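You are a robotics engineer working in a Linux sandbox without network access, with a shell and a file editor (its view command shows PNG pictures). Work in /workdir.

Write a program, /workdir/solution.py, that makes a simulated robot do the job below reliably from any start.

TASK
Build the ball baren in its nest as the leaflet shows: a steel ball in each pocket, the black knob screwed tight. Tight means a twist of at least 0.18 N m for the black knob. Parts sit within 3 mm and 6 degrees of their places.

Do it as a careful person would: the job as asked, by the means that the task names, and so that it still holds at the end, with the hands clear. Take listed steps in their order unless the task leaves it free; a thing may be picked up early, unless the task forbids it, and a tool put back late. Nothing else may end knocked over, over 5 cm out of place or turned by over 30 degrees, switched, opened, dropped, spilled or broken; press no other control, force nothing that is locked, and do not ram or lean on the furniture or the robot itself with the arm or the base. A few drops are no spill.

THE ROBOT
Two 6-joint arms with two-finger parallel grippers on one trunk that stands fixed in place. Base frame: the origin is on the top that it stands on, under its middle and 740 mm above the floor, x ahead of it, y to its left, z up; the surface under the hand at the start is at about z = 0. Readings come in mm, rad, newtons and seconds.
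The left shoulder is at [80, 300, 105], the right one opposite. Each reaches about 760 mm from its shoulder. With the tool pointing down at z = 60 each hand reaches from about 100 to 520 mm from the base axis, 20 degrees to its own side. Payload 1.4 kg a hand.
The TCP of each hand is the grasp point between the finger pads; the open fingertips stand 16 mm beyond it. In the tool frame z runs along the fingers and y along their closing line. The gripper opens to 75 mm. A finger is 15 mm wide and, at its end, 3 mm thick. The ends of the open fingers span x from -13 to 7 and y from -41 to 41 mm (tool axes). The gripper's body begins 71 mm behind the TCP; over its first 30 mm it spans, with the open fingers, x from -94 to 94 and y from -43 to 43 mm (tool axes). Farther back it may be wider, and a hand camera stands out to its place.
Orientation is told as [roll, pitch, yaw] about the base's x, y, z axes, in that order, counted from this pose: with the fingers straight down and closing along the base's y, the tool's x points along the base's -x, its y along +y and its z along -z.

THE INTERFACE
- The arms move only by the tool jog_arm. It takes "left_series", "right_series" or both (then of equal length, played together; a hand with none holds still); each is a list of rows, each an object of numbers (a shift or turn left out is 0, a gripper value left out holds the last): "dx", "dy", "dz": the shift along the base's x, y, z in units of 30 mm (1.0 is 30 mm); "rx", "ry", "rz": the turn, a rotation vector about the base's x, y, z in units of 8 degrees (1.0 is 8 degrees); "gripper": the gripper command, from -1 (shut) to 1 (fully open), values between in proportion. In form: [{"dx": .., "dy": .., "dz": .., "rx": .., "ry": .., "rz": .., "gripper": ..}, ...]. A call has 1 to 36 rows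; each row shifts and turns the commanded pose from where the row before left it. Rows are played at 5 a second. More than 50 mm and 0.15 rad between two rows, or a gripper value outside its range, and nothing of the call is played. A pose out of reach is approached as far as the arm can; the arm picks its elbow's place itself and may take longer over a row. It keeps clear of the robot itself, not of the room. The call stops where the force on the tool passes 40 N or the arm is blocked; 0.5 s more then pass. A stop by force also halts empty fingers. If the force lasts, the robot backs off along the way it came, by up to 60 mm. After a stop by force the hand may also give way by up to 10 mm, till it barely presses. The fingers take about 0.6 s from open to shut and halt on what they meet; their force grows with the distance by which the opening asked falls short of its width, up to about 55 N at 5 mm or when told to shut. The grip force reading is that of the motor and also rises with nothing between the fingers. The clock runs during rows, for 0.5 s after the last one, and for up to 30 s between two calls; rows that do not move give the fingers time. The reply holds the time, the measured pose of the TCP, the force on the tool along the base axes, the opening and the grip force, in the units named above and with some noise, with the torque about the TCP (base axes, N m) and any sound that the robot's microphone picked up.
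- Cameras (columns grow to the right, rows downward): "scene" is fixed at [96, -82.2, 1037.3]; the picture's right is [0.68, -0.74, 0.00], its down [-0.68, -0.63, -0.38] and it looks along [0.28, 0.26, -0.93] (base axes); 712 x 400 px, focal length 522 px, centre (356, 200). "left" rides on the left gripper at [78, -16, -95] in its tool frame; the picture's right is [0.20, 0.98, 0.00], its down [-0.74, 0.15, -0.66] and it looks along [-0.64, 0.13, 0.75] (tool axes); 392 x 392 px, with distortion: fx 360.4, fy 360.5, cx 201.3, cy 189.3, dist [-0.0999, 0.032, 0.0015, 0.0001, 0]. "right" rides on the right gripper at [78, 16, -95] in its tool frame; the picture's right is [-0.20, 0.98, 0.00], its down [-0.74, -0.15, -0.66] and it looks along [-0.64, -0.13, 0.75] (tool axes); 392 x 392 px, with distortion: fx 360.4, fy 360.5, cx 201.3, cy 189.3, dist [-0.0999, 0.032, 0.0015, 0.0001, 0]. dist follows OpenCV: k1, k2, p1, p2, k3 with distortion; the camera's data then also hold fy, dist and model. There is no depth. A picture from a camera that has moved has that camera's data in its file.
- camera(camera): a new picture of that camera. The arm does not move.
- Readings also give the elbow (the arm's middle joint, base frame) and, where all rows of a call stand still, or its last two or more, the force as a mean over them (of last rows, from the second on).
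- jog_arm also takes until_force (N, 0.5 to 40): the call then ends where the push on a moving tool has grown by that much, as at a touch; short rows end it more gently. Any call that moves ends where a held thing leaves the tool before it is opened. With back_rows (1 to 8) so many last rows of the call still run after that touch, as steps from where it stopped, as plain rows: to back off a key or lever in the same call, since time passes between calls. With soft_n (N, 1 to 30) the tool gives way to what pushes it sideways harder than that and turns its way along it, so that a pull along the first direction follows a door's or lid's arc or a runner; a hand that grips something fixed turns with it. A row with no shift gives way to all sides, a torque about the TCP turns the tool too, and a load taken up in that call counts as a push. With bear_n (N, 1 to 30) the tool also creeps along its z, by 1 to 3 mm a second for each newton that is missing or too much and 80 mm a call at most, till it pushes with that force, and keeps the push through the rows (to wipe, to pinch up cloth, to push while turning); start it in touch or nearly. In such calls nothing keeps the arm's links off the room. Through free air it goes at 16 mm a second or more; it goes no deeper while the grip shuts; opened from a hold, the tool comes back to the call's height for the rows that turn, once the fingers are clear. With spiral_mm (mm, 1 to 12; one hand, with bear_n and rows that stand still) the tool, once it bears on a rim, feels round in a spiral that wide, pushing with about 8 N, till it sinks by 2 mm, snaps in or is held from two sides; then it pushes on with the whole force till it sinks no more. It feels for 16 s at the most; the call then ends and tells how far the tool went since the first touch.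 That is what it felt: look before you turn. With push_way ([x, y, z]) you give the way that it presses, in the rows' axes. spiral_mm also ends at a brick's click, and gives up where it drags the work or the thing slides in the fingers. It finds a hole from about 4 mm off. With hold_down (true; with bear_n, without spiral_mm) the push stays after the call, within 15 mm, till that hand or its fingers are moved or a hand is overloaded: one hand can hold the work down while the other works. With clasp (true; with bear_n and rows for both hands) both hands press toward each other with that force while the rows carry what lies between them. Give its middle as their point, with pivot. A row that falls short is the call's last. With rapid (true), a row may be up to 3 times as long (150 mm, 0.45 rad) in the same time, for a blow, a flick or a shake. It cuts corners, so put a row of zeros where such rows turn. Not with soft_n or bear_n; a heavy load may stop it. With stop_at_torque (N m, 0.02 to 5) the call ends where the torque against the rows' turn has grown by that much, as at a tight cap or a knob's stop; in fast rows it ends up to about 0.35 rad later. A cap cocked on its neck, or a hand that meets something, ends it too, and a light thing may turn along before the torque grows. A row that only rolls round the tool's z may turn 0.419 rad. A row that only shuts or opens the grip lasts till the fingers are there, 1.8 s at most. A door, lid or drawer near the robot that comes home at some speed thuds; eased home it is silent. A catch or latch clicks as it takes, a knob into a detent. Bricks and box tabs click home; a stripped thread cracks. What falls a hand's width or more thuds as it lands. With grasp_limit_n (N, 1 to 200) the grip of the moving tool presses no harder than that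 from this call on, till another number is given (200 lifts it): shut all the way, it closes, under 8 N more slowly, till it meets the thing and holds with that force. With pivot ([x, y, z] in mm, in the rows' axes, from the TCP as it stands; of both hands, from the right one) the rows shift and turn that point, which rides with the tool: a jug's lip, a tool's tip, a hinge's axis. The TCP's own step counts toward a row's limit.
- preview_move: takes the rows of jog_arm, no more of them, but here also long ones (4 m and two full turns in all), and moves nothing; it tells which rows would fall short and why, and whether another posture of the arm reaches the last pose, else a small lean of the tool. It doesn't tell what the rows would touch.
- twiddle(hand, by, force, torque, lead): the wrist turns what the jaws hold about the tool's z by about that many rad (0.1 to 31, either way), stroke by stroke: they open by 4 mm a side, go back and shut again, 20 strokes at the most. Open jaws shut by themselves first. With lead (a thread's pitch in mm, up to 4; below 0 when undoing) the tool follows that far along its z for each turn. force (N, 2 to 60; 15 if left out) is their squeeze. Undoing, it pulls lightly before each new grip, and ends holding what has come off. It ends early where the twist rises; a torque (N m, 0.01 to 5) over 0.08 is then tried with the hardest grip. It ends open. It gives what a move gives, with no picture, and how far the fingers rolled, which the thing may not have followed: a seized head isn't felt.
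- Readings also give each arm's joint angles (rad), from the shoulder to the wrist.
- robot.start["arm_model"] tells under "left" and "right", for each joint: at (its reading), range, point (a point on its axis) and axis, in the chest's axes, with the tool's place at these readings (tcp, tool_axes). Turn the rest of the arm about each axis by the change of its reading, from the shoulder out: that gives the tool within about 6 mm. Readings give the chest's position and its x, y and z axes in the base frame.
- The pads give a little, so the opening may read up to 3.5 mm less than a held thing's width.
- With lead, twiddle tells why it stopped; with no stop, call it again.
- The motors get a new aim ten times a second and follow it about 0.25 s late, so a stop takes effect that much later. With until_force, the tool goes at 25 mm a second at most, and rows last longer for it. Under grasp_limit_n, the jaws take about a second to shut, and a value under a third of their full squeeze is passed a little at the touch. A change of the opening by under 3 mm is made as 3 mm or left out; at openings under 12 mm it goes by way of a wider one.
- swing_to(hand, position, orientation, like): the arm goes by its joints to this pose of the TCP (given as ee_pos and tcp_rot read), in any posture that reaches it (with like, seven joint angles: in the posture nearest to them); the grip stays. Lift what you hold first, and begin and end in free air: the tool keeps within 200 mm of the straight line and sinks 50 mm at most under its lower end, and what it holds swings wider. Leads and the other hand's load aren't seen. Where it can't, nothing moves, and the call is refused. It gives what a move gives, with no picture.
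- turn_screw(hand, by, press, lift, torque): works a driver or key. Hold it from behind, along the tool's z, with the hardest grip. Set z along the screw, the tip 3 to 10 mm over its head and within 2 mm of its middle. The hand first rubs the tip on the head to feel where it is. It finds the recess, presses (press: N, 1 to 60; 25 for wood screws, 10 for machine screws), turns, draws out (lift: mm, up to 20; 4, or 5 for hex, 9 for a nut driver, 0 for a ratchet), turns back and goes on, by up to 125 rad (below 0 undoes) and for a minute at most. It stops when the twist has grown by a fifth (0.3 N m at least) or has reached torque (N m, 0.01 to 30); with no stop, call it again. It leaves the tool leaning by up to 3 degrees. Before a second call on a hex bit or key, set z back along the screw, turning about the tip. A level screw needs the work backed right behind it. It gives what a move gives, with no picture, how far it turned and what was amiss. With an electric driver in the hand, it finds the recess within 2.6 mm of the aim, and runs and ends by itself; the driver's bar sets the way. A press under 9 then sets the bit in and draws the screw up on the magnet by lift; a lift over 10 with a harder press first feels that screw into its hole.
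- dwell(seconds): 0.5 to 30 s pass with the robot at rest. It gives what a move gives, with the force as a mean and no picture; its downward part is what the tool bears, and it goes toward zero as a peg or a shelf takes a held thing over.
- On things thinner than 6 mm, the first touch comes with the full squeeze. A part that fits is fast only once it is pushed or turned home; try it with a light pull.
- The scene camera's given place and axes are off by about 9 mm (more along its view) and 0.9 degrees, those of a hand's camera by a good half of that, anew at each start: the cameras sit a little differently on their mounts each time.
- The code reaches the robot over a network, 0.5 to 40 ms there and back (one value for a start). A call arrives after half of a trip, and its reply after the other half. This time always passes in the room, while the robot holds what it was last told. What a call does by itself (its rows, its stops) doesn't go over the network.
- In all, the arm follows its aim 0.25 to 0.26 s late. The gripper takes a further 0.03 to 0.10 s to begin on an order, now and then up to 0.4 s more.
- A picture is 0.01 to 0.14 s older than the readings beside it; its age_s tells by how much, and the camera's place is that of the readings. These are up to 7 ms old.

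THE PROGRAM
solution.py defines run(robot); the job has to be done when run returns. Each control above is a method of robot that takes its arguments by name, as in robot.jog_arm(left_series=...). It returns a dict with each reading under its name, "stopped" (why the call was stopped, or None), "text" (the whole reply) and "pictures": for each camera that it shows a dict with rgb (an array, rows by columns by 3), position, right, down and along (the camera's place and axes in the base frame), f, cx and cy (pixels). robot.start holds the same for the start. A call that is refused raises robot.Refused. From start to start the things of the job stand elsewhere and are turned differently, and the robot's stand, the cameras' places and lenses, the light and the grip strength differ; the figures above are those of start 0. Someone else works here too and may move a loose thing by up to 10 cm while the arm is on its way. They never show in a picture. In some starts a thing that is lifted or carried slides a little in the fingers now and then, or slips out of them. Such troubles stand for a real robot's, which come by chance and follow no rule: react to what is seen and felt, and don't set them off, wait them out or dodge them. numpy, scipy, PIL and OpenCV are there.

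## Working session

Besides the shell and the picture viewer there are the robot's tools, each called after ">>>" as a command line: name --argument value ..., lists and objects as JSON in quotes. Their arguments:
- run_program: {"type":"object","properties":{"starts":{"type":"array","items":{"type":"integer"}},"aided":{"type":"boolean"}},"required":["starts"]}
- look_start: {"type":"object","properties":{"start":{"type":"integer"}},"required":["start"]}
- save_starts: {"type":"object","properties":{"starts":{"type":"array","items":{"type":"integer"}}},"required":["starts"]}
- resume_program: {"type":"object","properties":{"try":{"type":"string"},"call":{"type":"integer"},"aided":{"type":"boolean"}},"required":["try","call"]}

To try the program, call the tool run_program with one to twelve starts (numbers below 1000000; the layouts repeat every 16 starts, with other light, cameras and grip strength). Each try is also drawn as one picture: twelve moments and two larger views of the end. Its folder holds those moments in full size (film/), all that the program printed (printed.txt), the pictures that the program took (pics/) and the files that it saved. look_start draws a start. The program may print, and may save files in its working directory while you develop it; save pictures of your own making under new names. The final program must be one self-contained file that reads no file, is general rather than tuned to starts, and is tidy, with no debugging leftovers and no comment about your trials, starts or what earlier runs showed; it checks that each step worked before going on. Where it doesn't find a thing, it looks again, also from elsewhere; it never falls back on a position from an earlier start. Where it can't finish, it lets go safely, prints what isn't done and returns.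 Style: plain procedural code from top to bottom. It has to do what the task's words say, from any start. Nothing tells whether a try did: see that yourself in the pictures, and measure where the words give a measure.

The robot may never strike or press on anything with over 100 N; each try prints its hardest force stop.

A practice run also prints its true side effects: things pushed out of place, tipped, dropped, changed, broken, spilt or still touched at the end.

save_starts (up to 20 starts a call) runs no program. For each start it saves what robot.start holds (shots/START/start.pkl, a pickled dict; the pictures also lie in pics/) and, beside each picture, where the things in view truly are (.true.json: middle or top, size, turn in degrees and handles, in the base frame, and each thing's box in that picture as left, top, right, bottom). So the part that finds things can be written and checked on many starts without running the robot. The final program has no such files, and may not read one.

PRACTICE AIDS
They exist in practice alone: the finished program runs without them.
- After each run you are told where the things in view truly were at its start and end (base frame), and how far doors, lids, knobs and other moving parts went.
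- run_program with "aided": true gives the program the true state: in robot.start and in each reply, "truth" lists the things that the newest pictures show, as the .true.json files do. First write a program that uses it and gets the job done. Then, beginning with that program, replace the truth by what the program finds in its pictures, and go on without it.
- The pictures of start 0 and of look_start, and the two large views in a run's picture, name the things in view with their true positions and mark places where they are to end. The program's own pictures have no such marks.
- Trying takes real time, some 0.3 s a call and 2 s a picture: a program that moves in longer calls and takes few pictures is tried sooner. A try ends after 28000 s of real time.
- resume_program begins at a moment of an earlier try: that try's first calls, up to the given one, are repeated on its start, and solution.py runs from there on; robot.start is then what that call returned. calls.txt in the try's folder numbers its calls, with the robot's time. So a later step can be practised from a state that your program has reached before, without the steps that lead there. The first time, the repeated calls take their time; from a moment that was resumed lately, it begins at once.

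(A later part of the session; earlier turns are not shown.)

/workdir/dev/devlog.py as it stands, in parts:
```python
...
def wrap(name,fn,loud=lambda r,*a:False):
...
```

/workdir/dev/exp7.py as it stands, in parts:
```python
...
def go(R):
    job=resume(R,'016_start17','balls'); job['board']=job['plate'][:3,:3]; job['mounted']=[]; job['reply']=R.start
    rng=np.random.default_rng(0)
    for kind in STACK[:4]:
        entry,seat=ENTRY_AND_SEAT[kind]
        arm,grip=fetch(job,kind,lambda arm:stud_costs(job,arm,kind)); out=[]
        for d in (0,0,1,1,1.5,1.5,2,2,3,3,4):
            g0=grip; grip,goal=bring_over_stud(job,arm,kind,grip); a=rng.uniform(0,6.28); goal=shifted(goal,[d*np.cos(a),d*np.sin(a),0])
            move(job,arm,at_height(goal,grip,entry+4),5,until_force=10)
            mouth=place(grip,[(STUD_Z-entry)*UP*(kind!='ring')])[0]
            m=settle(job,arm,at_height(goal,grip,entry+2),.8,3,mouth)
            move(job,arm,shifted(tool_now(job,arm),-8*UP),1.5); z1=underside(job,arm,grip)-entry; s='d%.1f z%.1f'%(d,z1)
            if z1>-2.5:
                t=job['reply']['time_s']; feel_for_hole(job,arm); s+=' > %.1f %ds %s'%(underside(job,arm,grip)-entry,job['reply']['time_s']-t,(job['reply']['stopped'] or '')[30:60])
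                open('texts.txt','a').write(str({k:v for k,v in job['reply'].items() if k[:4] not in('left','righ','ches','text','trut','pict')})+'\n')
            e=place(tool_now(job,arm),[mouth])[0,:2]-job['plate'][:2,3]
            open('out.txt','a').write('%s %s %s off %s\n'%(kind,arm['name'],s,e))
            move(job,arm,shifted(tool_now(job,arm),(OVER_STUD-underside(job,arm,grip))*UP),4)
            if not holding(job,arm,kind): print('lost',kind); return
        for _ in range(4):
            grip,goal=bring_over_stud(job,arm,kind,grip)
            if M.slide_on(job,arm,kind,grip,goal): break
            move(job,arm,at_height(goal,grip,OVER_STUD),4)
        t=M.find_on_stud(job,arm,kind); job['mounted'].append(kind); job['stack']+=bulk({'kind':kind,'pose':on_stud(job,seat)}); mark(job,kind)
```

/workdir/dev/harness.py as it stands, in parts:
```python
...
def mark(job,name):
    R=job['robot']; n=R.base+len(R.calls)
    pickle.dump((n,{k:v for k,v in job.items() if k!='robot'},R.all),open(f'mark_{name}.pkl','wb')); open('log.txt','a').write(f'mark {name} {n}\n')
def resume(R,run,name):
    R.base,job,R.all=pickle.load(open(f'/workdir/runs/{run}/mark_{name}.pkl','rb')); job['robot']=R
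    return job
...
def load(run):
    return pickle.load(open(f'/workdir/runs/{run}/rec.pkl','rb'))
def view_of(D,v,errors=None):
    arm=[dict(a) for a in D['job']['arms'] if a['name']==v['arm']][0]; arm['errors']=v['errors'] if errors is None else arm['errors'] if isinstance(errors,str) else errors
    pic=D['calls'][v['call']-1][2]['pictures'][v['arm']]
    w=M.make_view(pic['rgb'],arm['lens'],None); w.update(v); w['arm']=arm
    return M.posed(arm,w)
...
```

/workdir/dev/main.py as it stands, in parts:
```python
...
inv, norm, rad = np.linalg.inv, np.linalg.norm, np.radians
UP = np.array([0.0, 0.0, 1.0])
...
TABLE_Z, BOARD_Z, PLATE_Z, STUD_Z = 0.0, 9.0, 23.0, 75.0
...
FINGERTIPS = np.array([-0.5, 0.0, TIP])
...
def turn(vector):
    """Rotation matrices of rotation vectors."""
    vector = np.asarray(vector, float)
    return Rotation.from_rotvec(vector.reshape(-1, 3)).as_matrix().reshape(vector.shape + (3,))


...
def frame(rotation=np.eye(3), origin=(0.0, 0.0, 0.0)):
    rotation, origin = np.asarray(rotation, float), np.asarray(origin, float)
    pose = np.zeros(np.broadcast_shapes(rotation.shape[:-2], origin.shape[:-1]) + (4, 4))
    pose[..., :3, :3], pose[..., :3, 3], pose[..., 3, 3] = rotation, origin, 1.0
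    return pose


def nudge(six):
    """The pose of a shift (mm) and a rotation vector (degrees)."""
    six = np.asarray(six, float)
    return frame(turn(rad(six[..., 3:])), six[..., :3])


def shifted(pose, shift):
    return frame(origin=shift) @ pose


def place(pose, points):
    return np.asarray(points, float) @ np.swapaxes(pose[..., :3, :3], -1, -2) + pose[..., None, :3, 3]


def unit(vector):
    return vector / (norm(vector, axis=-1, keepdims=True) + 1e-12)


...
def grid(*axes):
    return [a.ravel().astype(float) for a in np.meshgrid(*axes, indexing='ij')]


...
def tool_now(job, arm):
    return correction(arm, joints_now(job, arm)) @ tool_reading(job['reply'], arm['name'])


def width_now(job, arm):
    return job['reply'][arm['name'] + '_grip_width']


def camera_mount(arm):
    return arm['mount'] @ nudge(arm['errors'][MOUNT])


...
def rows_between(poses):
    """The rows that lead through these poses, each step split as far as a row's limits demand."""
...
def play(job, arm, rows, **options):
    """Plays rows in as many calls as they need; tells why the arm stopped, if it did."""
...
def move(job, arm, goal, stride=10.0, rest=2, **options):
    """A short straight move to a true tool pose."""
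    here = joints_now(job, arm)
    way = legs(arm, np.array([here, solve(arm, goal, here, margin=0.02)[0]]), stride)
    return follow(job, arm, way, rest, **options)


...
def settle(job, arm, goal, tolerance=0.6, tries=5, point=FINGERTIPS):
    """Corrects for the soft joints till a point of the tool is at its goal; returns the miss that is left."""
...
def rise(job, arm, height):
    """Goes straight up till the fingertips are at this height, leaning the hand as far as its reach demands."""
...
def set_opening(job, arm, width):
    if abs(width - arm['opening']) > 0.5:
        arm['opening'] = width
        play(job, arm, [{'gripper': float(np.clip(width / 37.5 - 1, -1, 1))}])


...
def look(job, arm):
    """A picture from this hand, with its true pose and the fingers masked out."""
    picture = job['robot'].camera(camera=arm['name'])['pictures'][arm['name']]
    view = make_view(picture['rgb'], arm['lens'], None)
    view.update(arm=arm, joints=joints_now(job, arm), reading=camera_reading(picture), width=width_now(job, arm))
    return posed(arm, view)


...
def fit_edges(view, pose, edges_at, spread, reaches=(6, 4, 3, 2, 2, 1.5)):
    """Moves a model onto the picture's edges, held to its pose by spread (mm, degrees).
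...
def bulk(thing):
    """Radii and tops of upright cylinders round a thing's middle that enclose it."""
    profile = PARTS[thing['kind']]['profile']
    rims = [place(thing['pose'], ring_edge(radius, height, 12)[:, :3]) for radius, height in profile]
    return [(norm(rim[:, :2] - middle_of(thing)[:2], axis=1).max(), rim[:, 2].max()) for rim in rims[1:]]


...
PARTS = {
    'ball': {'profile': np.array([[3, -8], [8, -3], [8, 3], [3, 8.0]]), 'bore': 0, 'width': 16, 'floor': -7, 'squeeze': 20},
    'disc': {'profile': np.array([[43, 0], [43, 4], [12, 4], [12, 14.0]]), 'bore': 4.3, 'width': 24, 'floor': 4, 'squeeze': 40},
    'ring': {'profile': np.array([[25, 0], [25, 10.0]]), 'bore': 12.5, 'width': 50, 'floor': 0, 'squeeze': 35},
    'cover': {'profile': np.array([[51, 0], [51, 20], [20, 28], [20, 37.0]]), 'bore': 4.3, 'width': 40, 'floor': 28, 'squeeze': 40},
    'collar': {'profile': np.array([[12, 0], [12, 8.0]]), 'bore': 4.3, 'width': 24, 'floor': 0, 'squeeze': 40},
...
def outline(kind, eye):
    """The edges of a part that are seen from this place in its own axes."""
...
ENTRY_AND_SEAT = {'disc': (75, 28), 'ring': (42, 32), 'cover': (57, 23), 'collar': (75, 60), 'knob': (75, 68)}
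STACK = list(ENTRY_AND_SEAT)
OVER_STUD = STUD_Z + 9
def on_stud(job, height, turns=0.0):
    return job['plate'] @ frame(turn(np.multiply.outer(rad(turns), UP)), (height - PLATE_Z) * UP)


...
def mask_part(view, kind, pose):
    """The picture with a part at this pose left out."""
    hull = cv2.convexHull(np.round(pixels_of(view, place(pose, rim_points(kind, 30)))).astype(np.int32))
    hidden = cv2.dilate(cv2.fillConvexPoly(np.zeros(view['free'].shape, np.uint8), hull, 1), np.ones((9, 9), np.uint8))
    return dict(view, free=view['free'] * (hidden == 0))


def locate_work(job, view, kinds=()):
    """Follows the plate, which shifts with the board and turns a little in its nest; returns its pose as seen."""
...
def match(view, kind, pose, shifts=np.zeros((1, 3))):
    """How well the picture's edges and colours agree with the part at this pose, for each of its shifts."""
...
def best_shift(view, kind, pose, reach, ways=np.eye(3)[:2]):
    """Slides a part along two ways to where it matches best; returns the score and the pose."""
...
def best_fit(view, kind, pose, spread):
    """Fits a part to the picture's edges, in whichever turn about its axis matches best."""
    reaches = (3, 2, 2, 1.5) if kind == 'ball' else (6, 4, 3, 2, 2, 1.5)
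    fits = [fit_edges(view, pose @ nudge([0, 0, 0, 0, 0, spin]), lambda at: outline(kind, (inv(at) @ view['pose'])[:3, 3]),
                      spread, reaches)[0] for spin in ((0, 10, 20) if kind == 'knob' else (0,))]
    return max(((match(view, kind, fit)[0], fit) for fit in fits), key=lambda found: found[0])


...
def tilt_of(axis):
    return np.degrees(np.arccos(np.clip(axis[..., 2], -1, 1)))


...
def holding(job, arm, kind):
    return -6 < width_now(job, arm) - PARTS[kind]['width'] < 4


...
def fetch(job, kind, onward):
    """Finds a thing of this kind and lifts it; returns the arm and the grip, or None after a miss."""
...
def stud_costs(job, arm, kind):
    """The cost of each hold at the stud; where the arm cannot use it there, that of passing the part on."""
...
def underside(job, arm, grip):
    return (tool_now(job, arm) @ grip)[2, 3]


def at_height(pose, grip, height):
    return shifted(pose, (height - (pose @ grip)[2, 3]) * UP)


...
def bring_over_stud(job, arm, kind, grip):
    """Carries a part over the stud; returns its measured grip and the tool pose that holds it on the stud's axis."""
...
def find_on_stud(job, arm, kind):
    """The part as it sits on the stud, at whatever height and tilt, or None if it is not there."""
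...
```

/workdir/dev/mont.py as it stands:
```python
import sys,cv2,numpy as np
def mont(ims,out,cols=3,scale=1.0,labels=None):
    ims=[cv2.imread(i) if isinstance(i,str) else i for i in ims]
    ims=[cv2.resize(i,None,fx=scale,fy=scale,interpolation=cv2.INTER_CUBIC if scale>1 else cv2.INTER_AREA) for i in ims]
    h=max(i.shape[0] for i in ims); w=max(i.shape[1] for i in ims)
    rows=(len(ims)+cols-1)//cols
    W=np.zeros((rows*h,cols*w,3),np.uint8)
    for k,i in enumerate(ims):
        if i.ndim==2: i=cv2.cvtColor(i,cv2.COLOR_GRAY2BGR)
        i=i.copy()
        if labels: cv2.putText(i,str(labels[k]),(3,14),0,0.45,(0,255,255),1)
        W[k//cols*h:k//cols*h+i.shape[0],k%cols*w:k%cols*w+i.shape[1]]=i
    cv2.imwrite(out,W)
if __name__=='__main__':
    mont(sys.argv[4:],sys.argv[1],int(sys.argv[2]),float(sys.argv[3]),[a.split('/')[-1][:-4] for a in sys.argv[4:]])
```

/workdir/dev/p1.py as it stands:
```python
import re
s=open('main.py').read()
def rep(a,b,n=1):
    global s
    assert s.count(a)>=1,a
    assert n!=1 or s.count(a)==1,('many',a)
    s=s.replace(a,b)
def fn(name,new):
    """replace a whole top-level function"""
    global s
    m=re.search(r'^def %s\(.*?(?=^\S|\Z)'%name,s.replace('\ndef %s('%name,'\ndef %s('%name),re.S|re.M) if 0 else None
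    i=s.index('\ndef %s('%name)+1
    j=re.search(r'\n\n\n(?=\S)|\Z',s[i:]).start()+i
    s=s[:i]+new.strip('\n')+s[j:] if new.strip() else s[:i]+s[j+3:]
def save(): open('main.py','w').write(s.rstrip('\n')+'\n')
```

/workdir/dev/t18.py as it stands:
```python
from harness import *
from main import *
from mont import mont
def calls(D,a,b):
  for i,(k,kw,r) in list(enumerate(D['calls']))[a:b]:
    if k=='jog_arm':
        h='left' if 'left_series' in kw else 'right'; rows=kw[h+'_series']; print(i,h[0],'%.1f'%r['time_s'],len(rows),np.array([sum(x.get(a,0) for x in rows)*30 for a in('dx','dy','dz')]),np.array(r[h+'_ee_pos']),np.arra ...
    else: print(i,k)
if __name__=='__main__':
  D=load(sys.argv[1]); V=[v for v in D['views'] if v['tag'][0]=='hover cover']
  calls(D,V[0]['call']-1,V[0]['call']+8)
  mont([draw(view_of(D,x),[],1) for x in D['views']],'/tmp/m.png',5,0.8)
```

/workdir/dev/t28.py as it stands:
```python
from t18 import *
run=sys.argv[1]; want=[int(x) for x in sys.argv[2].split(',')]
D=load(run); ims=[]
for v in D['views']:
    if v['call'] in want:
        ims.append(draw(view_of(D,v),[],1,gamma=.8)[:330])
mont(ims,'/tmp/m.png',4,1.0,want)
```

```bash
cd /workdir/dev; python - <<'EOF'
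from t18 import *
D=load('018_start17'); calls(D,138,145)
EOF
```

```text
138 l 631.5 4 [-3.4  2.4 -6.1] [468.6 274.7  46.8] [ 0.9 -0.6  1.9] 63.6 0.2 None []
139 l 633.5 7 [  0.6   0.4 -18.8] [468.2 276.5  27.1] [-5.9  0.8 -0.8] 63.6 0.2 None []
140 l 634.4 2 [ 1.1 -1.4 -1.1] [468.4 276.1  25.5] [-5.9  1.1 -0.5] 63.6 0.0 None []
141 l 635.3 2 [ 0.9 -1.1  0.5] [469.9 274.6  26.1] [-1.   0.5  0.2] 63.6 0.0 None []
142 l 637.7 6 [0 0 0] [469.8 274.8  26. ] [0.8 0.1 1.4] 42.5 31.2 None []
143 l 638.6 1 [0 0 0] [469.7 274.8  26. ] [0.8 0.4 1.6] 63.6 0.0 None []
144 l 640.5 7 [ 0.   0.1 25.3] [470.9 275.2  48.6] [ 0.5  0.1 -3.7] 63.6 0.0 None []
```

```bash
cd /workdir/dev; cat > e.py <<'EOF'
from p1 import *
rep("'floor': 0, 'squeeze': 35}","'floor': 0, 'squeeze': 25}")
rep("return -6 < width_now(job, arm) - PARTS[kind]['width'] < 4","return 0.8 * PARTS[kind]['width'] - 1 < width_now(job, arm) < PARTS[kind]['width'] + 4")
save()
EOF
python e.py; sed -i "s/resume(R,'016_start17','balls'); job\['board'\]=job\['plate'\]\[:3,:3\]; job\['mounted'\]=\[\];/resume(R,'018_start17','disc');/; s/STACK\[:4\]/STACK[1:4]/; s/(0,0,1,1,1.5,1.5,2,2,3,3,4)/(0,0,0,0,1,1,1.5,2,2,3)/" exp7.py
```

```text
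(no output)
```

>>> resume_program --try "018_start17" --call 349

```text
start 17: the program ran to its end; ended at 1556 s after 404 calls; force stops 0; side effects: none; picture: runs/019_start17/film.png
truly, at the start (base frame, mm): steel ball middle [218.0, 153.0, 17.0], turned -54.0 degrees; steel ball middle [174.0, 159.0, 8.0], turned -88.0 degrees; steel ball middle [202.0, 246.0, 17.0], turned -178.0 degrees; steel ball middle [240.0, 259.0, 17.0], turned -90.0 degrees; steel ball middle [403.0, 255.0, 17.0], turned -77.0 degrees; steel ball middle [326.0, 306.0, 17.0], turned 152.0 degrees; steel ball middle [318.0, 266.0, 17.0], turned -73.0 degrees; steel ball middle [293.0, 352.0, 8.0], turned 15.0 degrees; white thrust disc middle [373.0, 118.0, 16.0], turned 88.0 degrees; red cushion ring middle [470.0, 279.0, 12.0], turned 78.0 degrees; beech cover middle [399.0, -222.0, 28.0], turned 94.0 degrees; brass collar middle [167.0, 16.0, 4.0], turned -179.0 degrees; black knob middle [294.0, -151.0, 25.0], turned -90.0 degrees; yellow t-shirt middle [422.0, -497.0, 35.0], its own corners (two of the hem, then the upper outer ends) [[345.0, -504.0, 5.0], [417.0, -495.0, 6.0], [473.0, -598.0, 5.0], [368.0, -422.0, 5.0]], the middle of its top edge [508.0, -521.0, 9.0], 21% lying open; washing tub middle [420.0, -510.0, 43.0], turned -90.0 degrees; baren work board middle [325.0, -10.0, 10.0], turned -90.0 degrees
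truly, at the end (base frame, mm): steel ball middle [323.0, 14.0, 20.0], turned 169.0 degrees; steel ball middle [333.0, -10.0, 20.0], turned -31.0 degrees; white thrust disc middle [300.0, -9.0, 35.0], turned 78.0 degrees; red cushion ring middle [300.0, -9.0, 37.0], turned -89.0 degrees; beech cover middle [300.0, -10.0, 41.0], turned 11.0 degrees; brass collar middle [311.0, -15.0, 71.0], turned 3.0 degrees; black knob middle [295.0, -151.0, 25.0], turned -90.0 degrees; ball plate middle [300.0, -10.0, 44.0], turned -90.0 degrees; baren work board middle [326.0, -10.0, 10.0], turned -90.0 degrees; ball baren leaflet middle [591.0, -21.0, 133.0], turned -91.0 degrees
362 measure_grip ring [-3.9  1.   7.1] [ 0.4 -1.9  0. ]
370 measure_grip ring [-5.4  0.4  6.9] [  8.4 -38.9  -0.7]
378 measure_grip ring [  4.1  -1.7 -11.8] [  5.6 -16.8  -0.4]
388 measure_grip ring [ 2.3  0.3 -3.4] [-3.4 12.9  0.1]
468 slide_on ring False
486 slide_on ring False
497 slide_on ring False
616 measure_grip cover [-3.1  0.1  0.1] [ 1.5 -4.9 -0.1]
753 find_on_stud None None 
cpu 12 s
```

```bash
cd /workdir/runs; d=$(ls -d 01*_start17 | tail -1); cat $d/out.txt;  grep measure_grip $d/log.txt | cut -c1-70 | head -13; grep -v measure_g $d/log.txt | grep -v "play\|feel" | cut -c1-140
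```

```text
ring left d0.0 z16.3 > -10.7 17s it sank and bears again, or is off [-16.3  20.4]
ring left d0.0 z-4.7 off [ 1.  -0.9]
ring left d0.0 z-1.8 > -7.4 16s  off [0.7 9. ]
ring left d0.0 z-1.2 > -9.1 5s it sank and bears again, or is off [3.3 0.9]
ring left d1.0 z-3.7 off [ 0.8 -0. ]
ring left d1.0 z-4.8 off [0.5 0. ]
ring left d1.5 z-1.4 > -2.7 16s  off [-0.4 -0. ]
ring left d2.0 z-1.6 > -1.3 16s  off [-0.2 -2.5]
ring left d2.0 z-0.9 > -9.1 9s it sank and bears again, or is off [-0.1  1.5]
ring left d3.0 z-1.0 > -0.8 16s  off [ 1. -3.]
cover right d0.0 z-0.9 > -0.9 16s  off [-2.2 -1.6]
cover right d0.0 z-5.7 off [-0.4  0.7]
cover right d0.0 z-1.1 > -1.0 16s  off [-1.7 -0.9]
cover right d0.0 z-0.8 > -0.4 16s  off [-2.7 -1.6]
cover right d1.0 z-1.0 > -31.4 12s  it sank and bears again, or i off [ 1.1 -0.9]
cover right d1.0 z-5.2 off [0.9 1. ]
cover right d1.5 z-6.5 off [ 0.4 -0.2]
cover right d2.0 z-0.5 > -1.0 16s  off [-4.8 -2.6]
cover right d2.0 z-4.6 off [0.5 1.6]
cover right d3.0 z-0.9 > -32.9 18s  it sank and bears again, or i off [ 0.7 -0.8]
collar right d0.0 z-4.8 off [0.4 0.3]
collar right d0.0 z-0.2 > -14.3 15s  it sank and bears again, or i off [3.4 0. ]
collar right d0.0 z-0.7 > -15.5 15s  it sank and bears again, or i off [ 3.3 -2.1]
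collar right d0.0 z-1.3 > -15.7 9s  it sank and bears again, or i off [0.  0.9]
collar right d1.0 z-1.0 > -13.8 9s  it sank and bears again, or i off [0.7 1.7]
collar right d1.0 z-0.3 > -13.6 2s  it sank and bears again, or i off [ 1.  -0.5]
collar right d1.5 z-0.5 > -13.5 5s  it sank and bears again, or i off [-0.9  0.6]
collar right d2.0 z-0.6 > -13.5 17s  it sank and bears again, or i off [11.9 -4.6]
collar right d2.0 z-2.5 off [ 1.7 -2.5]
collar right d3.0 z-1.3 > -4.1 17s  off [ 8.7 -7.4]
362 measure_grip ring [-3.9  1.   7.1] [ 0.4 -1.9  0. ]
370 measure_grip ring [-5.4  0.4  6.9] [  8.4 -38.9  -0.7]
378 measure_grip ring [  4.1  -1.7 -11.8] [  5.6 -16.8  -0.4]
388 measure_grip ring [ 2.3  0.3 -3.4] [-3.4 12.9  0.1]
398 measure_grip ring [ 0.2 -0.  -0.2] [-0.   0.8  0. ]
407 measure_grip ring [-0.3  0.   0.4] [ 0.2 -0.9 -0.1]
415 measure_grip ring [ 0.1 -0.  -0.2] [-0.1  0.1 -0.1]
425 measure_grip ring [-0.1  0.   0.2] [-0.1  0.1 -0.1]
433 measure_grip ring [ 0.3 -0.  -0.4] [-0.  1.  0.]
443 measure_grip ring [ 0.1 -0.  -0.2] [-0.   0.5  0. ]
453 measure_grip ring [-0.2  0.   0.2] [ 0.3 -1.  -0. ]
471 measure_grip ring [-0.1 -0.   0.1] [ 0.1 -0.6 -0. ]
489 measure_grip ring [-0.  0. -0.] [ 0.  -0.4 -0. ]
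354 examine left True ring [473 275  12] t18 s0.90 
359 grasp ring [ 3.9 -0.  18. ] w44.5
465 settle 0.7
468 slide_on ring False
483 settle 0.9
486 slide_on ring False
497 slide_on ring False
513 slide_on ring True
515 find_on_stud ring [297 -11  39] t4 s1.02 [-0.5  0.4 34.2] 
mark ring 515
519 examine right True cover [ 397 -223   28] t0 s0.97 
525 grasp cover [ 4.1  0.  45.4] w38.1
625 settle 0.7
629 slide_on cover True
631 find_on_stud cover [298 -13  41] t1 s0.78 [ 1.1 -1.4 22.5] 
mark cover 631
634 examine right True collar [163  16   4] t0 s1.00 
640 grasp collar [ 0.5  0.  16.6] w22.8
742 settle 0.9
751 slide_on collar True
753 find_on_stud None None 
mark collar 753
```

```bash
cd /workdir/dev; python t28.py 019_start17 13,21,39,49,180,285,296,404; python - <<'EOF'
from t18 import *
import io,contextlib
D=load('019_start17'); print([v['call'] for v in D['views']])
f=io.StringIO()
with contextlib.redirect_stdout(f): calls(D,8,22)
print('\n'.join(l[:105] for l in f.getvalue().split('\n')))
EOF
```

```text
[3, 5, 13, 21, 29, 39, 49, 58, 66, 76, 84, 94, 104, 122, 140, 151, 166, 170, 180, 190, 198, 207, 216, 225, 234, 243, 251, 259, 267, 282, 285, 294, 303, 312, 322, 332, 342, 350, 358, 366, 375, 384, 404]
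8 l 634.9 3 [ 0.6 -0.7 -2.9] [470.  274.5  26.2] [-0.8  0.8  3. ] 63.6 0.0 None []
9 l 637.5 6 [0 0 0] [472.9 274.3  25.5] [-2.3 -0.1  0.9] 44.5 20.3 None []
10 l 639.2 6 [ 0.   0.1 20.1] [470.9 274.1  42.3] [ 0.8  0.3 -2.4] 44.5 19.8 None []
11 l 642.6 14 [-173.8 -279.6   62.2] [297.8  -4.  104.6] [ 2.1 -3.3  1.2] 44.5 20.3 None []
12 camera
13 l 643.9 3 [-5.7  2.6  3.9] [294.   -2.  108.8] [ 0.   0.1 -4. ] 44.5 20.6 None []
14 l 646.1 10 [ -2.2   0.  -38.4] [291.6   2.4  85. ] [-1.4  1.9 -2.3] 43.9 21.0 stopped in row 8 (left h
15 l 647.5 7 [  0.2  -4.4 -16.6] [291.7   2.2  84.2] [-0.3 -0.9  0.4] 43.9 20.4 stopped in row 4 (left ha
16 l 649.6 8 [-0.1 -0.1 -8. ] [291.3   1.9  82.6] [-2.7  4.7 13.5] 43.9 20.3 None []
17 l 666.6 3 [0 0 0] [275.4  17.3  55.9] [ 0.2 -0.3  3. ] 43.5 21.7 stopped in row 3 (left hand): it sank
18 l 670.4 16 [ 0.3  0.8 52.9] [275.1  17.1 106.6] [ 0.8  0.5 -3.8] 43.5 21.6 None []
19 l 671.6 3 [ 17.  -18.5   1.9] [290.9   3.2 109.2] [-3.4  3.4 -2.3] 43.5 21.4 None []
20 camera
21 l 675.8 18 [ 11.1 -11.7  11.4] [302.9 -12.6 121.7] [-2.6  6.2 -2.3] 43.5 21.6 None []
```

View /tmp/m.png

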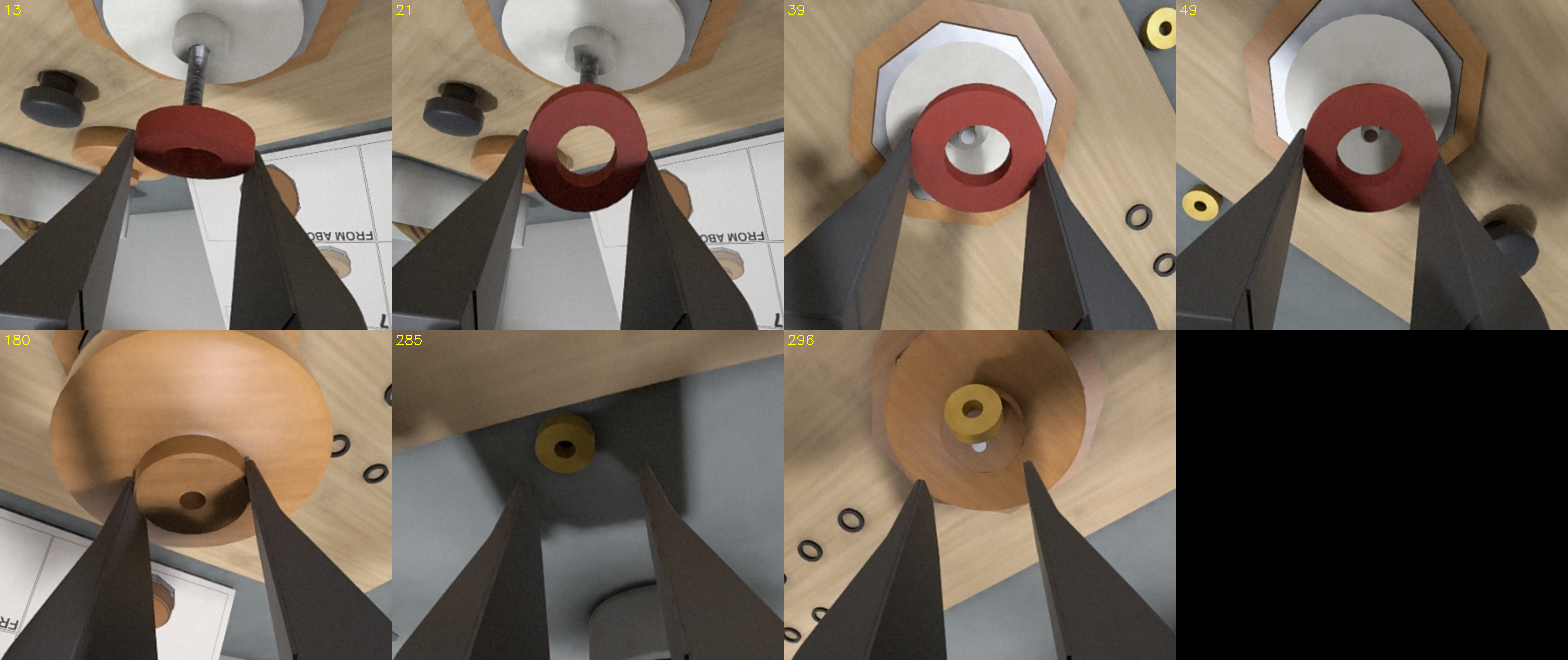

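```bash
cd /workdir/dev; cat > t34.py <<'EOF'
from t18 import *
np.set_printoptions(precision=2)
ims=[]
for run,call,g0 in (('019_start17',13,[3.9,0,18.]),('016_start17',257,[2.3,0,18.5]),('016_start17',449,[-.5,0,18.4]),('019_start17',21,None),('019_start17',49,None)):
    D=load(run); v=[v for v in D['views'] if v['call']==call][0]; w=view_of(D,v); print(run,call,v['width'],g0)
    tried=[best_shift(w,'ring',w['tool']@frame(turn([0,rad(180+a),0]),[0,0,18]),10,w['tool'][:3,[0,2]].T) for a in range(-60,61,8)]
    p0=max(tried,key=lambda x:x[0])[1]; g=inv(w['tool'])@p0
    k=(v['width']+1.5)/50
    for nm,S in (('none',[1,1,1]),('y',[1,k,1]),('y+x',[1/k,k,1]),('y+x/2',[k**-.5,k,1]),('all',[k,k,1])):
        p=p0@np.diag(S+[1])
        for _ in range(2): p,q=fit_edges(w,p,lambda at:outline('ring',(inv(at)@w['pose'])[:3,3]),[4,4,4,4,4,4])
        print('  ',nm,(inv(w['tool'])@p)[:3,3],'q%.2f m%.2f'%(q,match(w,'ring',p)[0]))
EOF
python t34.py
```

```text
019_start17 13 44.5 [3.9, 0, 18.0]
   none [-10.44  -4.22  26.67] q0.46 m0.71
   y [-9.21 -2.61 25.38] q0.49 m0.73
   y+x [-9.8  -1.99 26.15] q0.46 m0.72
   y+x/2 [-9.52 -2.2  25.83] q0.46 m0.73
   all [-8.83 -2.66 24.9 ] q0.45 m0.73
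016_start17 257 46.2 [2.3, 0, 18.5]
   none [ 0.67  0.65 22.96] q0.84 m0.90
   y [ 3.53  0.15 18.96] q0.86 m0.90
   y+x [ 3.13  0.17 19.45] q0.78 m0.88
   y+x/2 [ 3.34  0.15 19.17] q0.79 m0.89
   all [ 3.97  0.13 18.42] q0.85 m0.91
016_start17 449 46.2 [-0.5, 0, 18.4]
   none [-3.68 -0.73 20.92] q0.81 m1.09
   y [-1.68 -0.35 18.3 ] q0.94 m1.09
   y+x [-2.1  -0.45 18.97] q0.82 m1.09
   y+x/2 [-1.99 -0.44 18.75] q0.92 m1.09
   all [-0.61 -0.04 16.89] q0.81 m1.08
019_start17 21 43.5 None
   none [-4.07  0.31 22.97] q0.59 m1.01
   y [ 1.51  0.01 16.39] q0.97 m1.08
   y+x [-2.46  0.37 21.98] q0.42 m0.85
   y+x/2 [ 1.56  0.12 16.98] q0.70 m0.99
   all [ 3.52 -0.84 12.35] q0.61 m1.02
019_start17 49 48.3 None
   none [ 1.32  0.03 16.59] q0.84 m1.04
   y [ 1.53  0.01 16.32] q0.84 m1.04
   y+x [ 1.38  0.02 16.53] q0.83 m1.04
   y+x/2 [ 1.45  0.01 16.42] q0.84 m1.04
   all [ 1.62 -0.01 16.17] q0.84 m1.04
```

```bash
cd /workdir/dev; cat > e.py <<'EOF'
from p1 import *
fn('measure_grip','''
def measure_grip(job, arm, kind, grip):
    """How the part sits in the fingers now, in which it may have slid or swung; also notes where the work is."""
    view = look(job, arm)
    from_hand, pads = dict(view, pose=camera_mount(arm)), frame(origin=FINGERTIPS - 4 * UP)
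    squash = min((view['width'] + 1.6) / PARTS[kind]['width'], 1) if kind == 'ring' else 1
    shape = inv(grip) @ np.diag([1, squash, 1, 1]) @ grip
    tried = [(*best_shift(from_hand, kind, pads @ nudge([0, 0, 0, 0, swing, 0]) @ inv(pads) @ grip @ shape, 8, np.eye(3)[::2]), swing)
             for swing in (0, -7, 7, -15, 15, -24, 24, -35, 35)]
    tried.sort(key=lambda way: 0.003 * abs(way[2]) - way[0])
    starts = [grip @ shape] + [pose for _, pose, _ in tried[:2]]
    score, pose = max((best_fit(from_hand, kind, pose, [2, 1, 2, 1.5, 3, 1.5]) for pose in starts), key=lambda fit: fit[0])
    grip = pose @ inv(shape) if score > 0.55 else grip
    locate_work(job, mask_part(view, kind, view['tool'] @ grip), job['mounted'])
    return grip
''')
fn('feel_for_hole','''
def dab(job, arm, lift, shift, drop):
    """Lifts, shifts and lowers the hand, always coming from one side so that the joints' play lies alike."""
    aside = 5 * unit(np.cross(UP, job['plate'][:3, 3] - arm['points'][0]))
    steps = [lift * UP / 2] * 2 + [-aside] + [(aside + np.r_[shift, 0]) / 3] * 3 + [-drop * UP / 5] * 5
    play(job, arm, rows_between(frame(origin=np.cumsum([0 * UP] + steps, axis=0))) + [{}])


def mouth_of(kind, grip):
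    """The point of a held part that meets the stud or the hub first, in tool axes."""
    return place(grip, [(STUD_Z - ENTRY_AND_SEAT[kind][0]) * UP * (kind != 'ring')])[0]


def off_axis(job, arm, kind, grip):
    return place(tool_now(job, arm), [mouth_of(kind, grip)])[0, :2] - job['plate'][:2, 3]


def line_up(job, arm, kind, grip, goal):
    """Brings a held part just above where it enters and takes a last look; returns its grip."""
    entry = ENTRY_AND_SEAT[kind][0]
    if entry < STUD_Z:
        settle(job, arm, at_height(goal, grip, STUD_Z + 4), 1.5, 3, mouth_of(kind, grip))
    move(job, arm, at_height(goal, grip, entry + 5), 5, until_force=12)
    settle(job, arm, at_height(goal, grip, entry + 3), 1.0, 4, mouth_of(kind, grip))
    dab(job, arm, 0, -off_axis(job, arm, kind, grip), 0)
    return measure_grip(job, arm, kind, grip)


def find_hole(job, arm, kind, grip):
    """Touches the part down on the likeliest places, one after the other, till it goes on."""
    entry, spots = ENTRY_AND_SEAT[kind][0], np.transpose(grid(*[np.arange(-5, 5.1, 0.5)] * 2))
    odds, lift, drop = np.exp(-norm(spots, axis=1)), 0, underside(job, arm, grip) - entry + 6
    for attempt in range(16):
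        dab(job, arm, lift, spots[odds.argmax()] - off_axis(job, arm, kind, grip), drop)
        job.setdefault('dabs', []).append((attempt, spots[odds.argmax()], off_axis(job, arm, kind, grip), underside(job, arm, grip) - entry))
        if underside(job, arm, grip) < entry - 3 or not holding(job, arm, kind):
            return True
        odds *= 1 - 0.9 * np.exp(-np.square(spots - off_axis(job, arm, kind, grip)).sum(1) / 1.2)
        lift = drop = 9
    dab(job, arm, lift, [0, 0], 0)
    return False
''')
fn('slide_on','''
def slide_on(job, arm, kind, grip, goal):
    """Lowers a held part along the stud and lets it go; keeps hold and returns False if it will not go down."""
    grip = line_up(job, arm, kind, grip, goal)
    if tilt_of((tool_now(job, arm) @ grip)[:3, 2]) > 5 or not find_hole(job, arm, kind, grip):
        return False
    seat, entered = ENTRY_AND_SEAT[kind][1], tool_now(job, arm)
    for _ in range(3):
        if underside(job, arm, grip) > seat + 1.2:
            move(job, arm, at_height(entered, grip, seat - 1), 3, until_force=10)
    set_opening(job, arm, PARTS[kind]['width'] + 10)
    rise(job, arm, STUD_Z + 10)
    return True
''')
save()
EOF
python e.py; sed -i "/^wrap('feel_for_hole'/d" devlog.py; cat >> devlog.py <<'EOF'
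def dabs(r,job,arm,k,g):
    d=job.pop('dabs',[]); return '%s %s %s n%d '%(k,arm['name'],r,len(d))+' '.join('(%.1f %.1f z%.1f)'%(*x[2],x[3]) for x in d)
wrap('find_hole',dabs,lambda r,*a:not r)
EOF
cat > exp7.py <<'EOF'
from devlog import *
def go(R):
    job=resume(R,'018_start17','disc'); job['reply']=R.start
    for kind in STACK[1:4]:
        entry,seat=ENTRY_AND_SEAT[kind]
        arm,grip=fetch(job,kind,lambda arm:stud_costs(job,arm,kind)); out=[]
        for d in range(7):
            g0=grip; grip,goal=bring_over_stud(job,arm,kind,grip)
            grip=line_up(job,arm,kind,grip,goal); M.find_hole(job,arm,kind,grip)
            for _ in range(2): move(job,arm,shifted(tool_now(job,arm),(OVER_STUD-underside(job,arm,grip))*UP),4)
            move(job,arm,shifted(tool_now(job,arm),[0,20*(-1)**d,0]))
            if not holding(job,arm,kind): print('lost',kind); return
        for _ in range(4):
            grip,goal=bring_over_stud(job,arm,kind,grip)
            if M.slide_on(job,arm,kind,grip,goal): break
            move(job,arm,at_height(goal,grip,OVER_STUD),4)
        t=M.find_on_stud(job,arm,kind); job['mounted'].append(kind); job['stack']+=bulk({'kind':kind,'pose':on_stud(job,seat)}); mark(job,kind)
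EOF
```

```text
(no output)
```

>>> resume_program --try "018_start17" --call 349

```text
start 17: the program ran to its end; ended at 1743 s after 567 calls; force stops 0; side effects: bb cushion is still touched; picture: runs/020_start17/film.png
truly, at the start (base frame, mm): steel ball middle [218.0, 153.0, 17.0], turned -54.0 degrees; steel ball middle [174.0, 159.0, 8.0], turned -88.0 degrees; steel ball middle [202.0, 246.0, 17.0], turned -178.0 degrees; steel ball middle [240.0, 259.0, 17.0], turned -90.0 degrees; steel ball middle [403.0, 255.0, 17.0], turned -77.0 degrees; steel ball middle [326.0, 306.0, 17.0], turned 152.0 degrees; steel ball middle [318.0, 266.0, 17.0], turned -73.0 degrees; steel ball middle [293.0, 352.0, 8.0], turned 15.0 degrees; white thrust disc middle [373.0, 118.0, 16.0], turned 88.0 degrees; red cushion ring middle [470.0, 279.0, 12.0], turned 78.0 degrees; beech cover middle [399.0, -222.0, 28.0], turned 94.0 degrees; brass collar middle [167.0, 16.0, 4.0], turned -179.0 degrees; black knob middle [294.0, -151.0, 25.0], turned -90.0 degrees; yellow t-shirt middle [422.0, -497.0, 35.0], its own corners (two of the hem, then the upper outer ends) [[345.0, -504.0, 5.0], [417.0, -495.0, 6.0], [473.0, -598.0, 5.0], [368.0, -422.0, 5.0]], the middle of its top edge [508.0, -521.0, 9.0], 21% lying open; washing tub middle [420.0, -510.0, 43.0], turned -90.0 degrees; baren work board middle [325.0, -10.0, 10.0], turned -90.0 degrees
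truly, at the end (base frame, mm): steel ball middle [278.0, 12.0, 20.0], turned -123.0 degrees; steel ball middle [269.0, -11.0, 20.0], turned 142.0 degrees; steel ball middle [302.0, 22.0, 20.0], turned 101.0 degrees; white thrust disc middle [302.0, -12.0, 35.0], turned 47.0 degrees; red cushion ring middle [233.0, 380.0, 149.0], turned 85.0 degrees; beech cover middle [302.0, -12.0, 41.0], turned 132.0 degrees; brass collar middle [301.0, -12.0, 64.0], turned 159.0 degrees; black knob middle [295.0, -152.0, 25.0], turned -90.0 degrees; ball plate middle [302.0, -11.0, 44.0], turned -90.0 degrees; baren work board middle [326.0, -11.0, 10.0], turned -90.0 degrees; ball baren leaflet middle [591.0, -21.0, 133.0], turned -91.0 degrees
-2.4) (-0.1 2.6 z-2.5) (-0.8 -0.5 z-2.5) (0.4 1.2 z-2.4) (2.8 -0.1 z-2.8) (-0.3 -2.7 z-2.7) (0.7 1.5 z-2.9) (-1.7 -2.0 z-2.7) (2.2 0.5 z-2.5) (0.3 -1.5 z-2.3) (2.7 -1.8 z-2.3) (-1.6 -1.1 z-2.3)
459 measure_grip ring [-2.3  0.1  3.1] [ 0.4 -1.3 -0.1]
465 measure_grip ring [ 1.9 -0.1 -2.6] [-0.2  0.5  0. ]
505 find_hole ring left False n16 (1.3 -1.3 z-2.0) (-0.4 -0.2 z-2.0) (-0.1 2.7 z-2.0) (0.8 -0.5 z-2.2) (-0.5 1.0 z-2.0) (1.3 1.3 z-1.9) (-1.0 -1.8 z-2.1) (-0.8 -0.3 z-1.9) (-2.4 0.6 z-2.1) (-0.0 2.0 z-2.2) (0.9 -0.3 z-2.3) (-0.8 -2.2 z-2.2) (2.3 0.1 z-1.8) (-1.0 -0.9 z-2.0) (-1.0 0.1 z-2.1) (0.1 -1.2 z-2.1)
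534 find_hole ring left False n16 (-0.8 0.7 z-2.5) (-0.1 -1.0 z-2.0) (-0.1 0.6 z-2.3) (-0.3 0.0 z-2.3) (2.1 -0.2 z-2.1) (2.1 0.2 z-2.1) (-1.9 -0.4 z-2.1) (1.2 2.3 z-2.1) (0.8 -1.4 z-2.0) (0.7 1.1 z-2.2) (-1.1 -2.4 z-2.2) (-0.8 1.8 z-2.2) (-2.3 2.4 z-2.2) (1.2 -0.9 z-2.8) (-0.8 -2.3 z-1.9) (-1.8 1.1 z-2.1)
566 find_hole ring left False n16 (-1.5 1.5 z-1.0) (0.5 0.3 z-1.3) (-0.5 -0.0 z-1.0) (0.1 -1.6 z-1.0) (1.3 -0.7 z-1.3) (0.3 1.6 z-1.2) (-1.4 -0.8 z-1.4) (1.8 2.2 z-1.3) (1.8 -0.4 z-1.3) (-2.5 -0.4 z-1.1) (0.1 2.2 z-1.3) (-1.0 -0.3 z-1.2) (1.5 2.0 z-1.1) (1.4 -4.2 z-2.8) (-1.6 -2.0 z-1.3) (-0.2 -0.5 z-1.4)
566 slide_on ring False
577 measure_grip ring [-1.9  0.2  2.6] [ 0.4 -1.1 -0.1]
594 find_hole ring left False n16 (-1.1 -0.7 z-2.5) (-0.4 0.9 z-2.7) (0.3 -0.2 z-2.6) (1.4 0.6 z-2.7) (-0.2 -1.6 z-2.3) (-0.7 0.3 z-2.6) (1.6 0.4 z-2.5) (1.4 -2.4 z-2.3) (-0.5 1.5 z-2.1) (2.0 0.1 z-2.3) (-1.7 -0.1 z-2.5) (0.9 2.0 z-2.3) (0.5 -0.0 z-2.5) (-1.6 0.7 z-2.2) (-1.6 -2.1 z-2.5) (0.8 -1.7 z-2.5)
594 slide_on ring False
621 find_hole ring left False n16 (-1.2 0.8 z-2.7) (0.4 0.5 z-2.6) (0.3 -0.4 z-2.4) (-1.4 -1.6 z-2.9) (-1.0 -1.7 z-2.9) (2.5 1.0 z-2.6) (1.1 -1.1 z-2.5) (-0.2 1.1 z-2.9) (-0.6 -0.9 z-2.8) (1.6 2.6 z-2.6) (-2.3 -0.2 z-2.9) (0.6 0.7 z-2.8) (2.1 -0.8 z-2.8) (-0.1 -1.8 z-2.7) (0.8 0.5 z-2.9) (-0.9 2.4 z-2.9)
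621 slide_on ring False
649 find_hole ring left False n16 (0.8 -0.1 z-2.3) (-0.4 -0.7 z-1.9) (-0.3 0.8 z-1.9) (-1.8 0.2 z-2.2) (1.1 1.4 z-2.2) (0.1 -2.5 z-2.2) (1.2 -1.0 z-2.2) (0.7 -0.1 z-2.2) (-0.8 -1.2 z-2.2) (-1.3 1.5 z-2.3) (1.9 -0.2 z-2.3) (1.6 1.0 z-2.1) (-1.0 4.0 z-2.1) (-0.1 2.4 z-2.5) (-1.5 -2.3 z-2.2) (-2.0 -1.2 z-2.2)
649 slide_on ring False
652 find_on_stud ring [314 -26  39] t24 s0.65 [ 12.5 -11.6  34. ] 
798 measure_grip collar [-2.4 -0.5  2.2] [ 0.5  2.7 -0. ]
916 find_on_stud collar [299 -15  67] t2 s0.79 [ 0.4 -2.1 62.7] 
cpu 15 s
```

```bash
cd /workdir/runs; d=$(ls -d 0*_start17 | tail -1); grep measure_grip $d/log.txt | cut -c1-70 | head -4; grep -v measure_g $d/log.txt | grep -v "play\|feel" | cut -c1-220
```

```text
362 measure_grip ring [-0.5  0.1  2. ] [-1.1 -1.3 -0.2]
371 measure_grip ring [-0.4  0.3  0.1] [ 1.  -0.9 -0.1]
393 measure_grip ring [ 0.4 -0.3 -0.2] [-0.6 -0.1  0. ]
400 measure_grip ring [-1.7  0.   2.3] [ 0.4 -0.9 -0.1]
354 examine left True ring [470 276  13] t20 s0.91 
359 grasp ring [ 3.1 -0.  19.1] w44.5
388 find_hole ring left False n16 (0.1 1.6 z-1.4) (-0.1 -0.0 z-1.8) (2.3 -0.3 z-2.0) (-0.4 -1.6 z-1.7) (-1.8 -0.7 z-1.7) (1.2 1.9 z-1.9) (0.7 -0.8 z-1.3) (-0.2 -0.1 z-1.6) (-1.1 1.0 z-1.7) (0.1 2.0 z-1.6) (1.2 0.6 z-1.9)
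417 find_hole ring left False n16 (-0.0 1.1 z-2.5) (-0.2 0.1 z-2.4) (1.2 -1.8 z-2.6) (0.6 -0.1 z-2.6) (-1.3 -0.6 z-2.5) (-0.1 -0.8 z-2.5) (1.2 1.7 z-2.6) (-0.8 0.9 z-2.6) (1.7 0.3 z-2.8) (-0.1 -2.8 z-2.5) (-3.0 0.5 z-2.6
445 find_hole ring left False n16 (-1.4 1.6 z-2.6) (0.6 -1.3 z-2.5) (0.3 0.1 z-2.4) (-1.3 0.2 z-2.4) (0.5 0.0 z-2.4) (-0.1 2.6 z-2.5) (-0.8 -0.5 z-2.5) (0.4 1.2 z-2.4) (2.8 -0.1 z-2.8) (-0.3 -2.7 z-2.7) (0.7 1.5 z-2.9) (
457 settle 2.8
460 find_hole ring left True n1 (-0.7 -1.0 z-3.1)
473 settle 2.3
477 find_hole ring left True n2 (-1.8 1.8 z-1.7) (0.8 -0.9 z-4.5)
505 find_hole ring left False n16 (1.3 -1.3 z-2.0) (-0.4 -0.2 z-2.0) (-0.1 2.7 z-2.0) (0.8 -0.5 z-2.2) (-0.5 1.0 z-2.0) (1.3 1.3 z-1.9) (-1.0 -1.8 z-2.1) (-0.8 -0.3 z-1.9) (-2.4 0.6 z-2.1) (-0.0 2.0 z-2.2) (0.9 -0.3 z-2.
534 find_hole ring left False n16 (-0.8 0.7 z-2.5) (-0.1 -1.0 z-2.0) (-0.1 0.6 z-2.3) (-0.3 0.0 z-2.3) (2.1 -0.2 z-2.1) (2.1 0.2 z-2.1) (-1.9 -0.4 z-2.1) (1.2 2.3 z-2.1) (0.8 -1.4 z-2.0) (0.7 1.1 z-2.2) (-1.1 -2.4 z-2.2)
566 find_hole ring left False n16 (-1.5 1.5 z-1.0) (0.5 0.3 z-1.3) (-0.5 -0.0 z-1.0) (0.1 -1.6 z-1.0) (1.3 -0.7 z-1.3) (0.3 1.6 z-1.2) (-1.4 -0.8 z-1.4) (1.8 2.2 z-1.3) (1.8 -0.4 z-1.3) (-2.5 -0.4 z-1.1) (0.1 2.2 z-1.3) 
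566 slide_on ring False
594 find_hole ring left False n16 (-1.1 -0.7 z-2.5) (-0.4 0.9 z-2.7) (0.3 -0.2 z-2.6) (1.4 0.6 z-2.7) (-0.2 -1.6 z-2.3) (-0.7 0.3 z-2.6) (1.6 0.4 z-2.5) (1.4 -2.4 z-2.3) (-0.5 1.5 z-2.1) (2.0 0.1 z-2.3) (-1.7 -0.1 z-2.5)
594 slide_on ring False
621 find_hole ring left False n16 (-1.2 0.8 z-2.7) (0.4 0.5 z-2.6) (0.3 -0.4 z-2.4) (-1.4 -1.6 z-2.9) (-1.0 -1.7 z-2.9) (2.5 1.0 z-2.6) (1.1 -1.1 z-2.5) (-0.2 1.1 z-2.9) (-0.6 -0.9 z-2.8) (1.6 2.6 z-2.6) (-2.3 -0.2 z-2.9
621 slide_on ring False
649 find_hole ring left False n16 (0.8 -0.1 z-2.3) (-0.4 -0.7 z-1.9) (-0.3 0.8 z-1.9) (-1.8 0.2 z-2.2) (1.1 1.4 z-2.2) (0.1 -2.5 z-2.2) (1.2 -1.0 z-2.2) (0.7 -0.1 z-2.2) (-0.8 -1.2 z-2.2) (-1.3 1.5 z-2.3) (1.9 -0.2 z-2.3
649 slide_on ring False
652 find_on_stud ring [314 -26  39] t24 s0.65 [ 12.5 -11.6  34. ] 
mark ring 652
656 examine right True cover [ 397 -226   28] t0 s0.96 
660 grasp cover [ 3.9  0.1 45.7] w38.4
672 find_hole cover right True n1 (-0.8 -0.4 z-7.7)
688 find_hole cover right True n1 (-0.3 0.7 z-5.0)
705 find_hole cover right True n3 (-1.9 -2.9 z-1.2) (0.2 2.2 z-1.4) (-0.3 -0.9 z-7.9)
720 find_hole cover right True n1 (0.3 0.4 z-4.4)
739 find_hole cover right True n4 (-0.7 -1.2 z-1.1) (0.5 0.9 z-1.4) (1.2 1.1 z-1.1) (-0.6 0.5 z-4.5)
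751 find_hole cover right True n1 (-1.1 -0.1 z-5.9)
764 find_hole cover right True n2 (-1.4 -1.2 z-1.2) (-0.3 0.7 z-5.0)
778 settle 1.7
782 find_hole cover right True n2 (-1.0 -1.2 z-0.9) (-0.7 -0.1 z-4.0)
785 slide_on cover True
787 find_on_stud cover [300 -14  40] t1 s0.90 [ 0.5 -0.5 21.8] 
mark cover 787
790 examine right True collar [165  16   4] t0 s1.25 
795 grasp collar [ 0.1 -0.  17. ] w21.4
807 find_hole collar right True n2 (-1.0 0.5 z-1.2) (0.7 1.1 z-4.8)
818 settle 1.9
828 find_hole collar right True n8 (-0.3 -0.3 z-2.2) (0.6 1.2 z-2.1) (0.1 -0.7 z-2.3) (-1.2 0.3 z-2.4) (2.5 0.8 z-2.2) (-0.5 0.5 z-2.4) (1.8 0.6 z-2.5) (1.5 -2.4 z-7.0)
840 find_hole collar right True n1 (-0.0 0.5 z-3.4)
852 find_hole collar right True n2 (0.9 -1.9 z-0.7) (-0.2 1.6 z-3.8)
867 find_hole collar right True n2 (-1.1 -1.9 z-0.6) (0.7 1.6 z-3.2)
880 find_hole collar right True n3 (0.2 -0.4 z-2.1) (1.1 0.8 z-2.0) (-0.9 1.6 z-5.3)
895 find_hole collar right True n2 (-1.1 -1.9 z-0.1) (-0.2 1.3 z-4.2)
906 settle 1.7
911 find_hole collar right True n3 (0.9 -3.0 z-0.3) (0.4 1.1 z-2.7) (-0.0 0.4 z-4.5)
914 slide_on collar True
916 find_on_stud collar [299 -15  67] t2 s0.79 [ 0.4 -2.1 62.7] 
mark collar 916
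```

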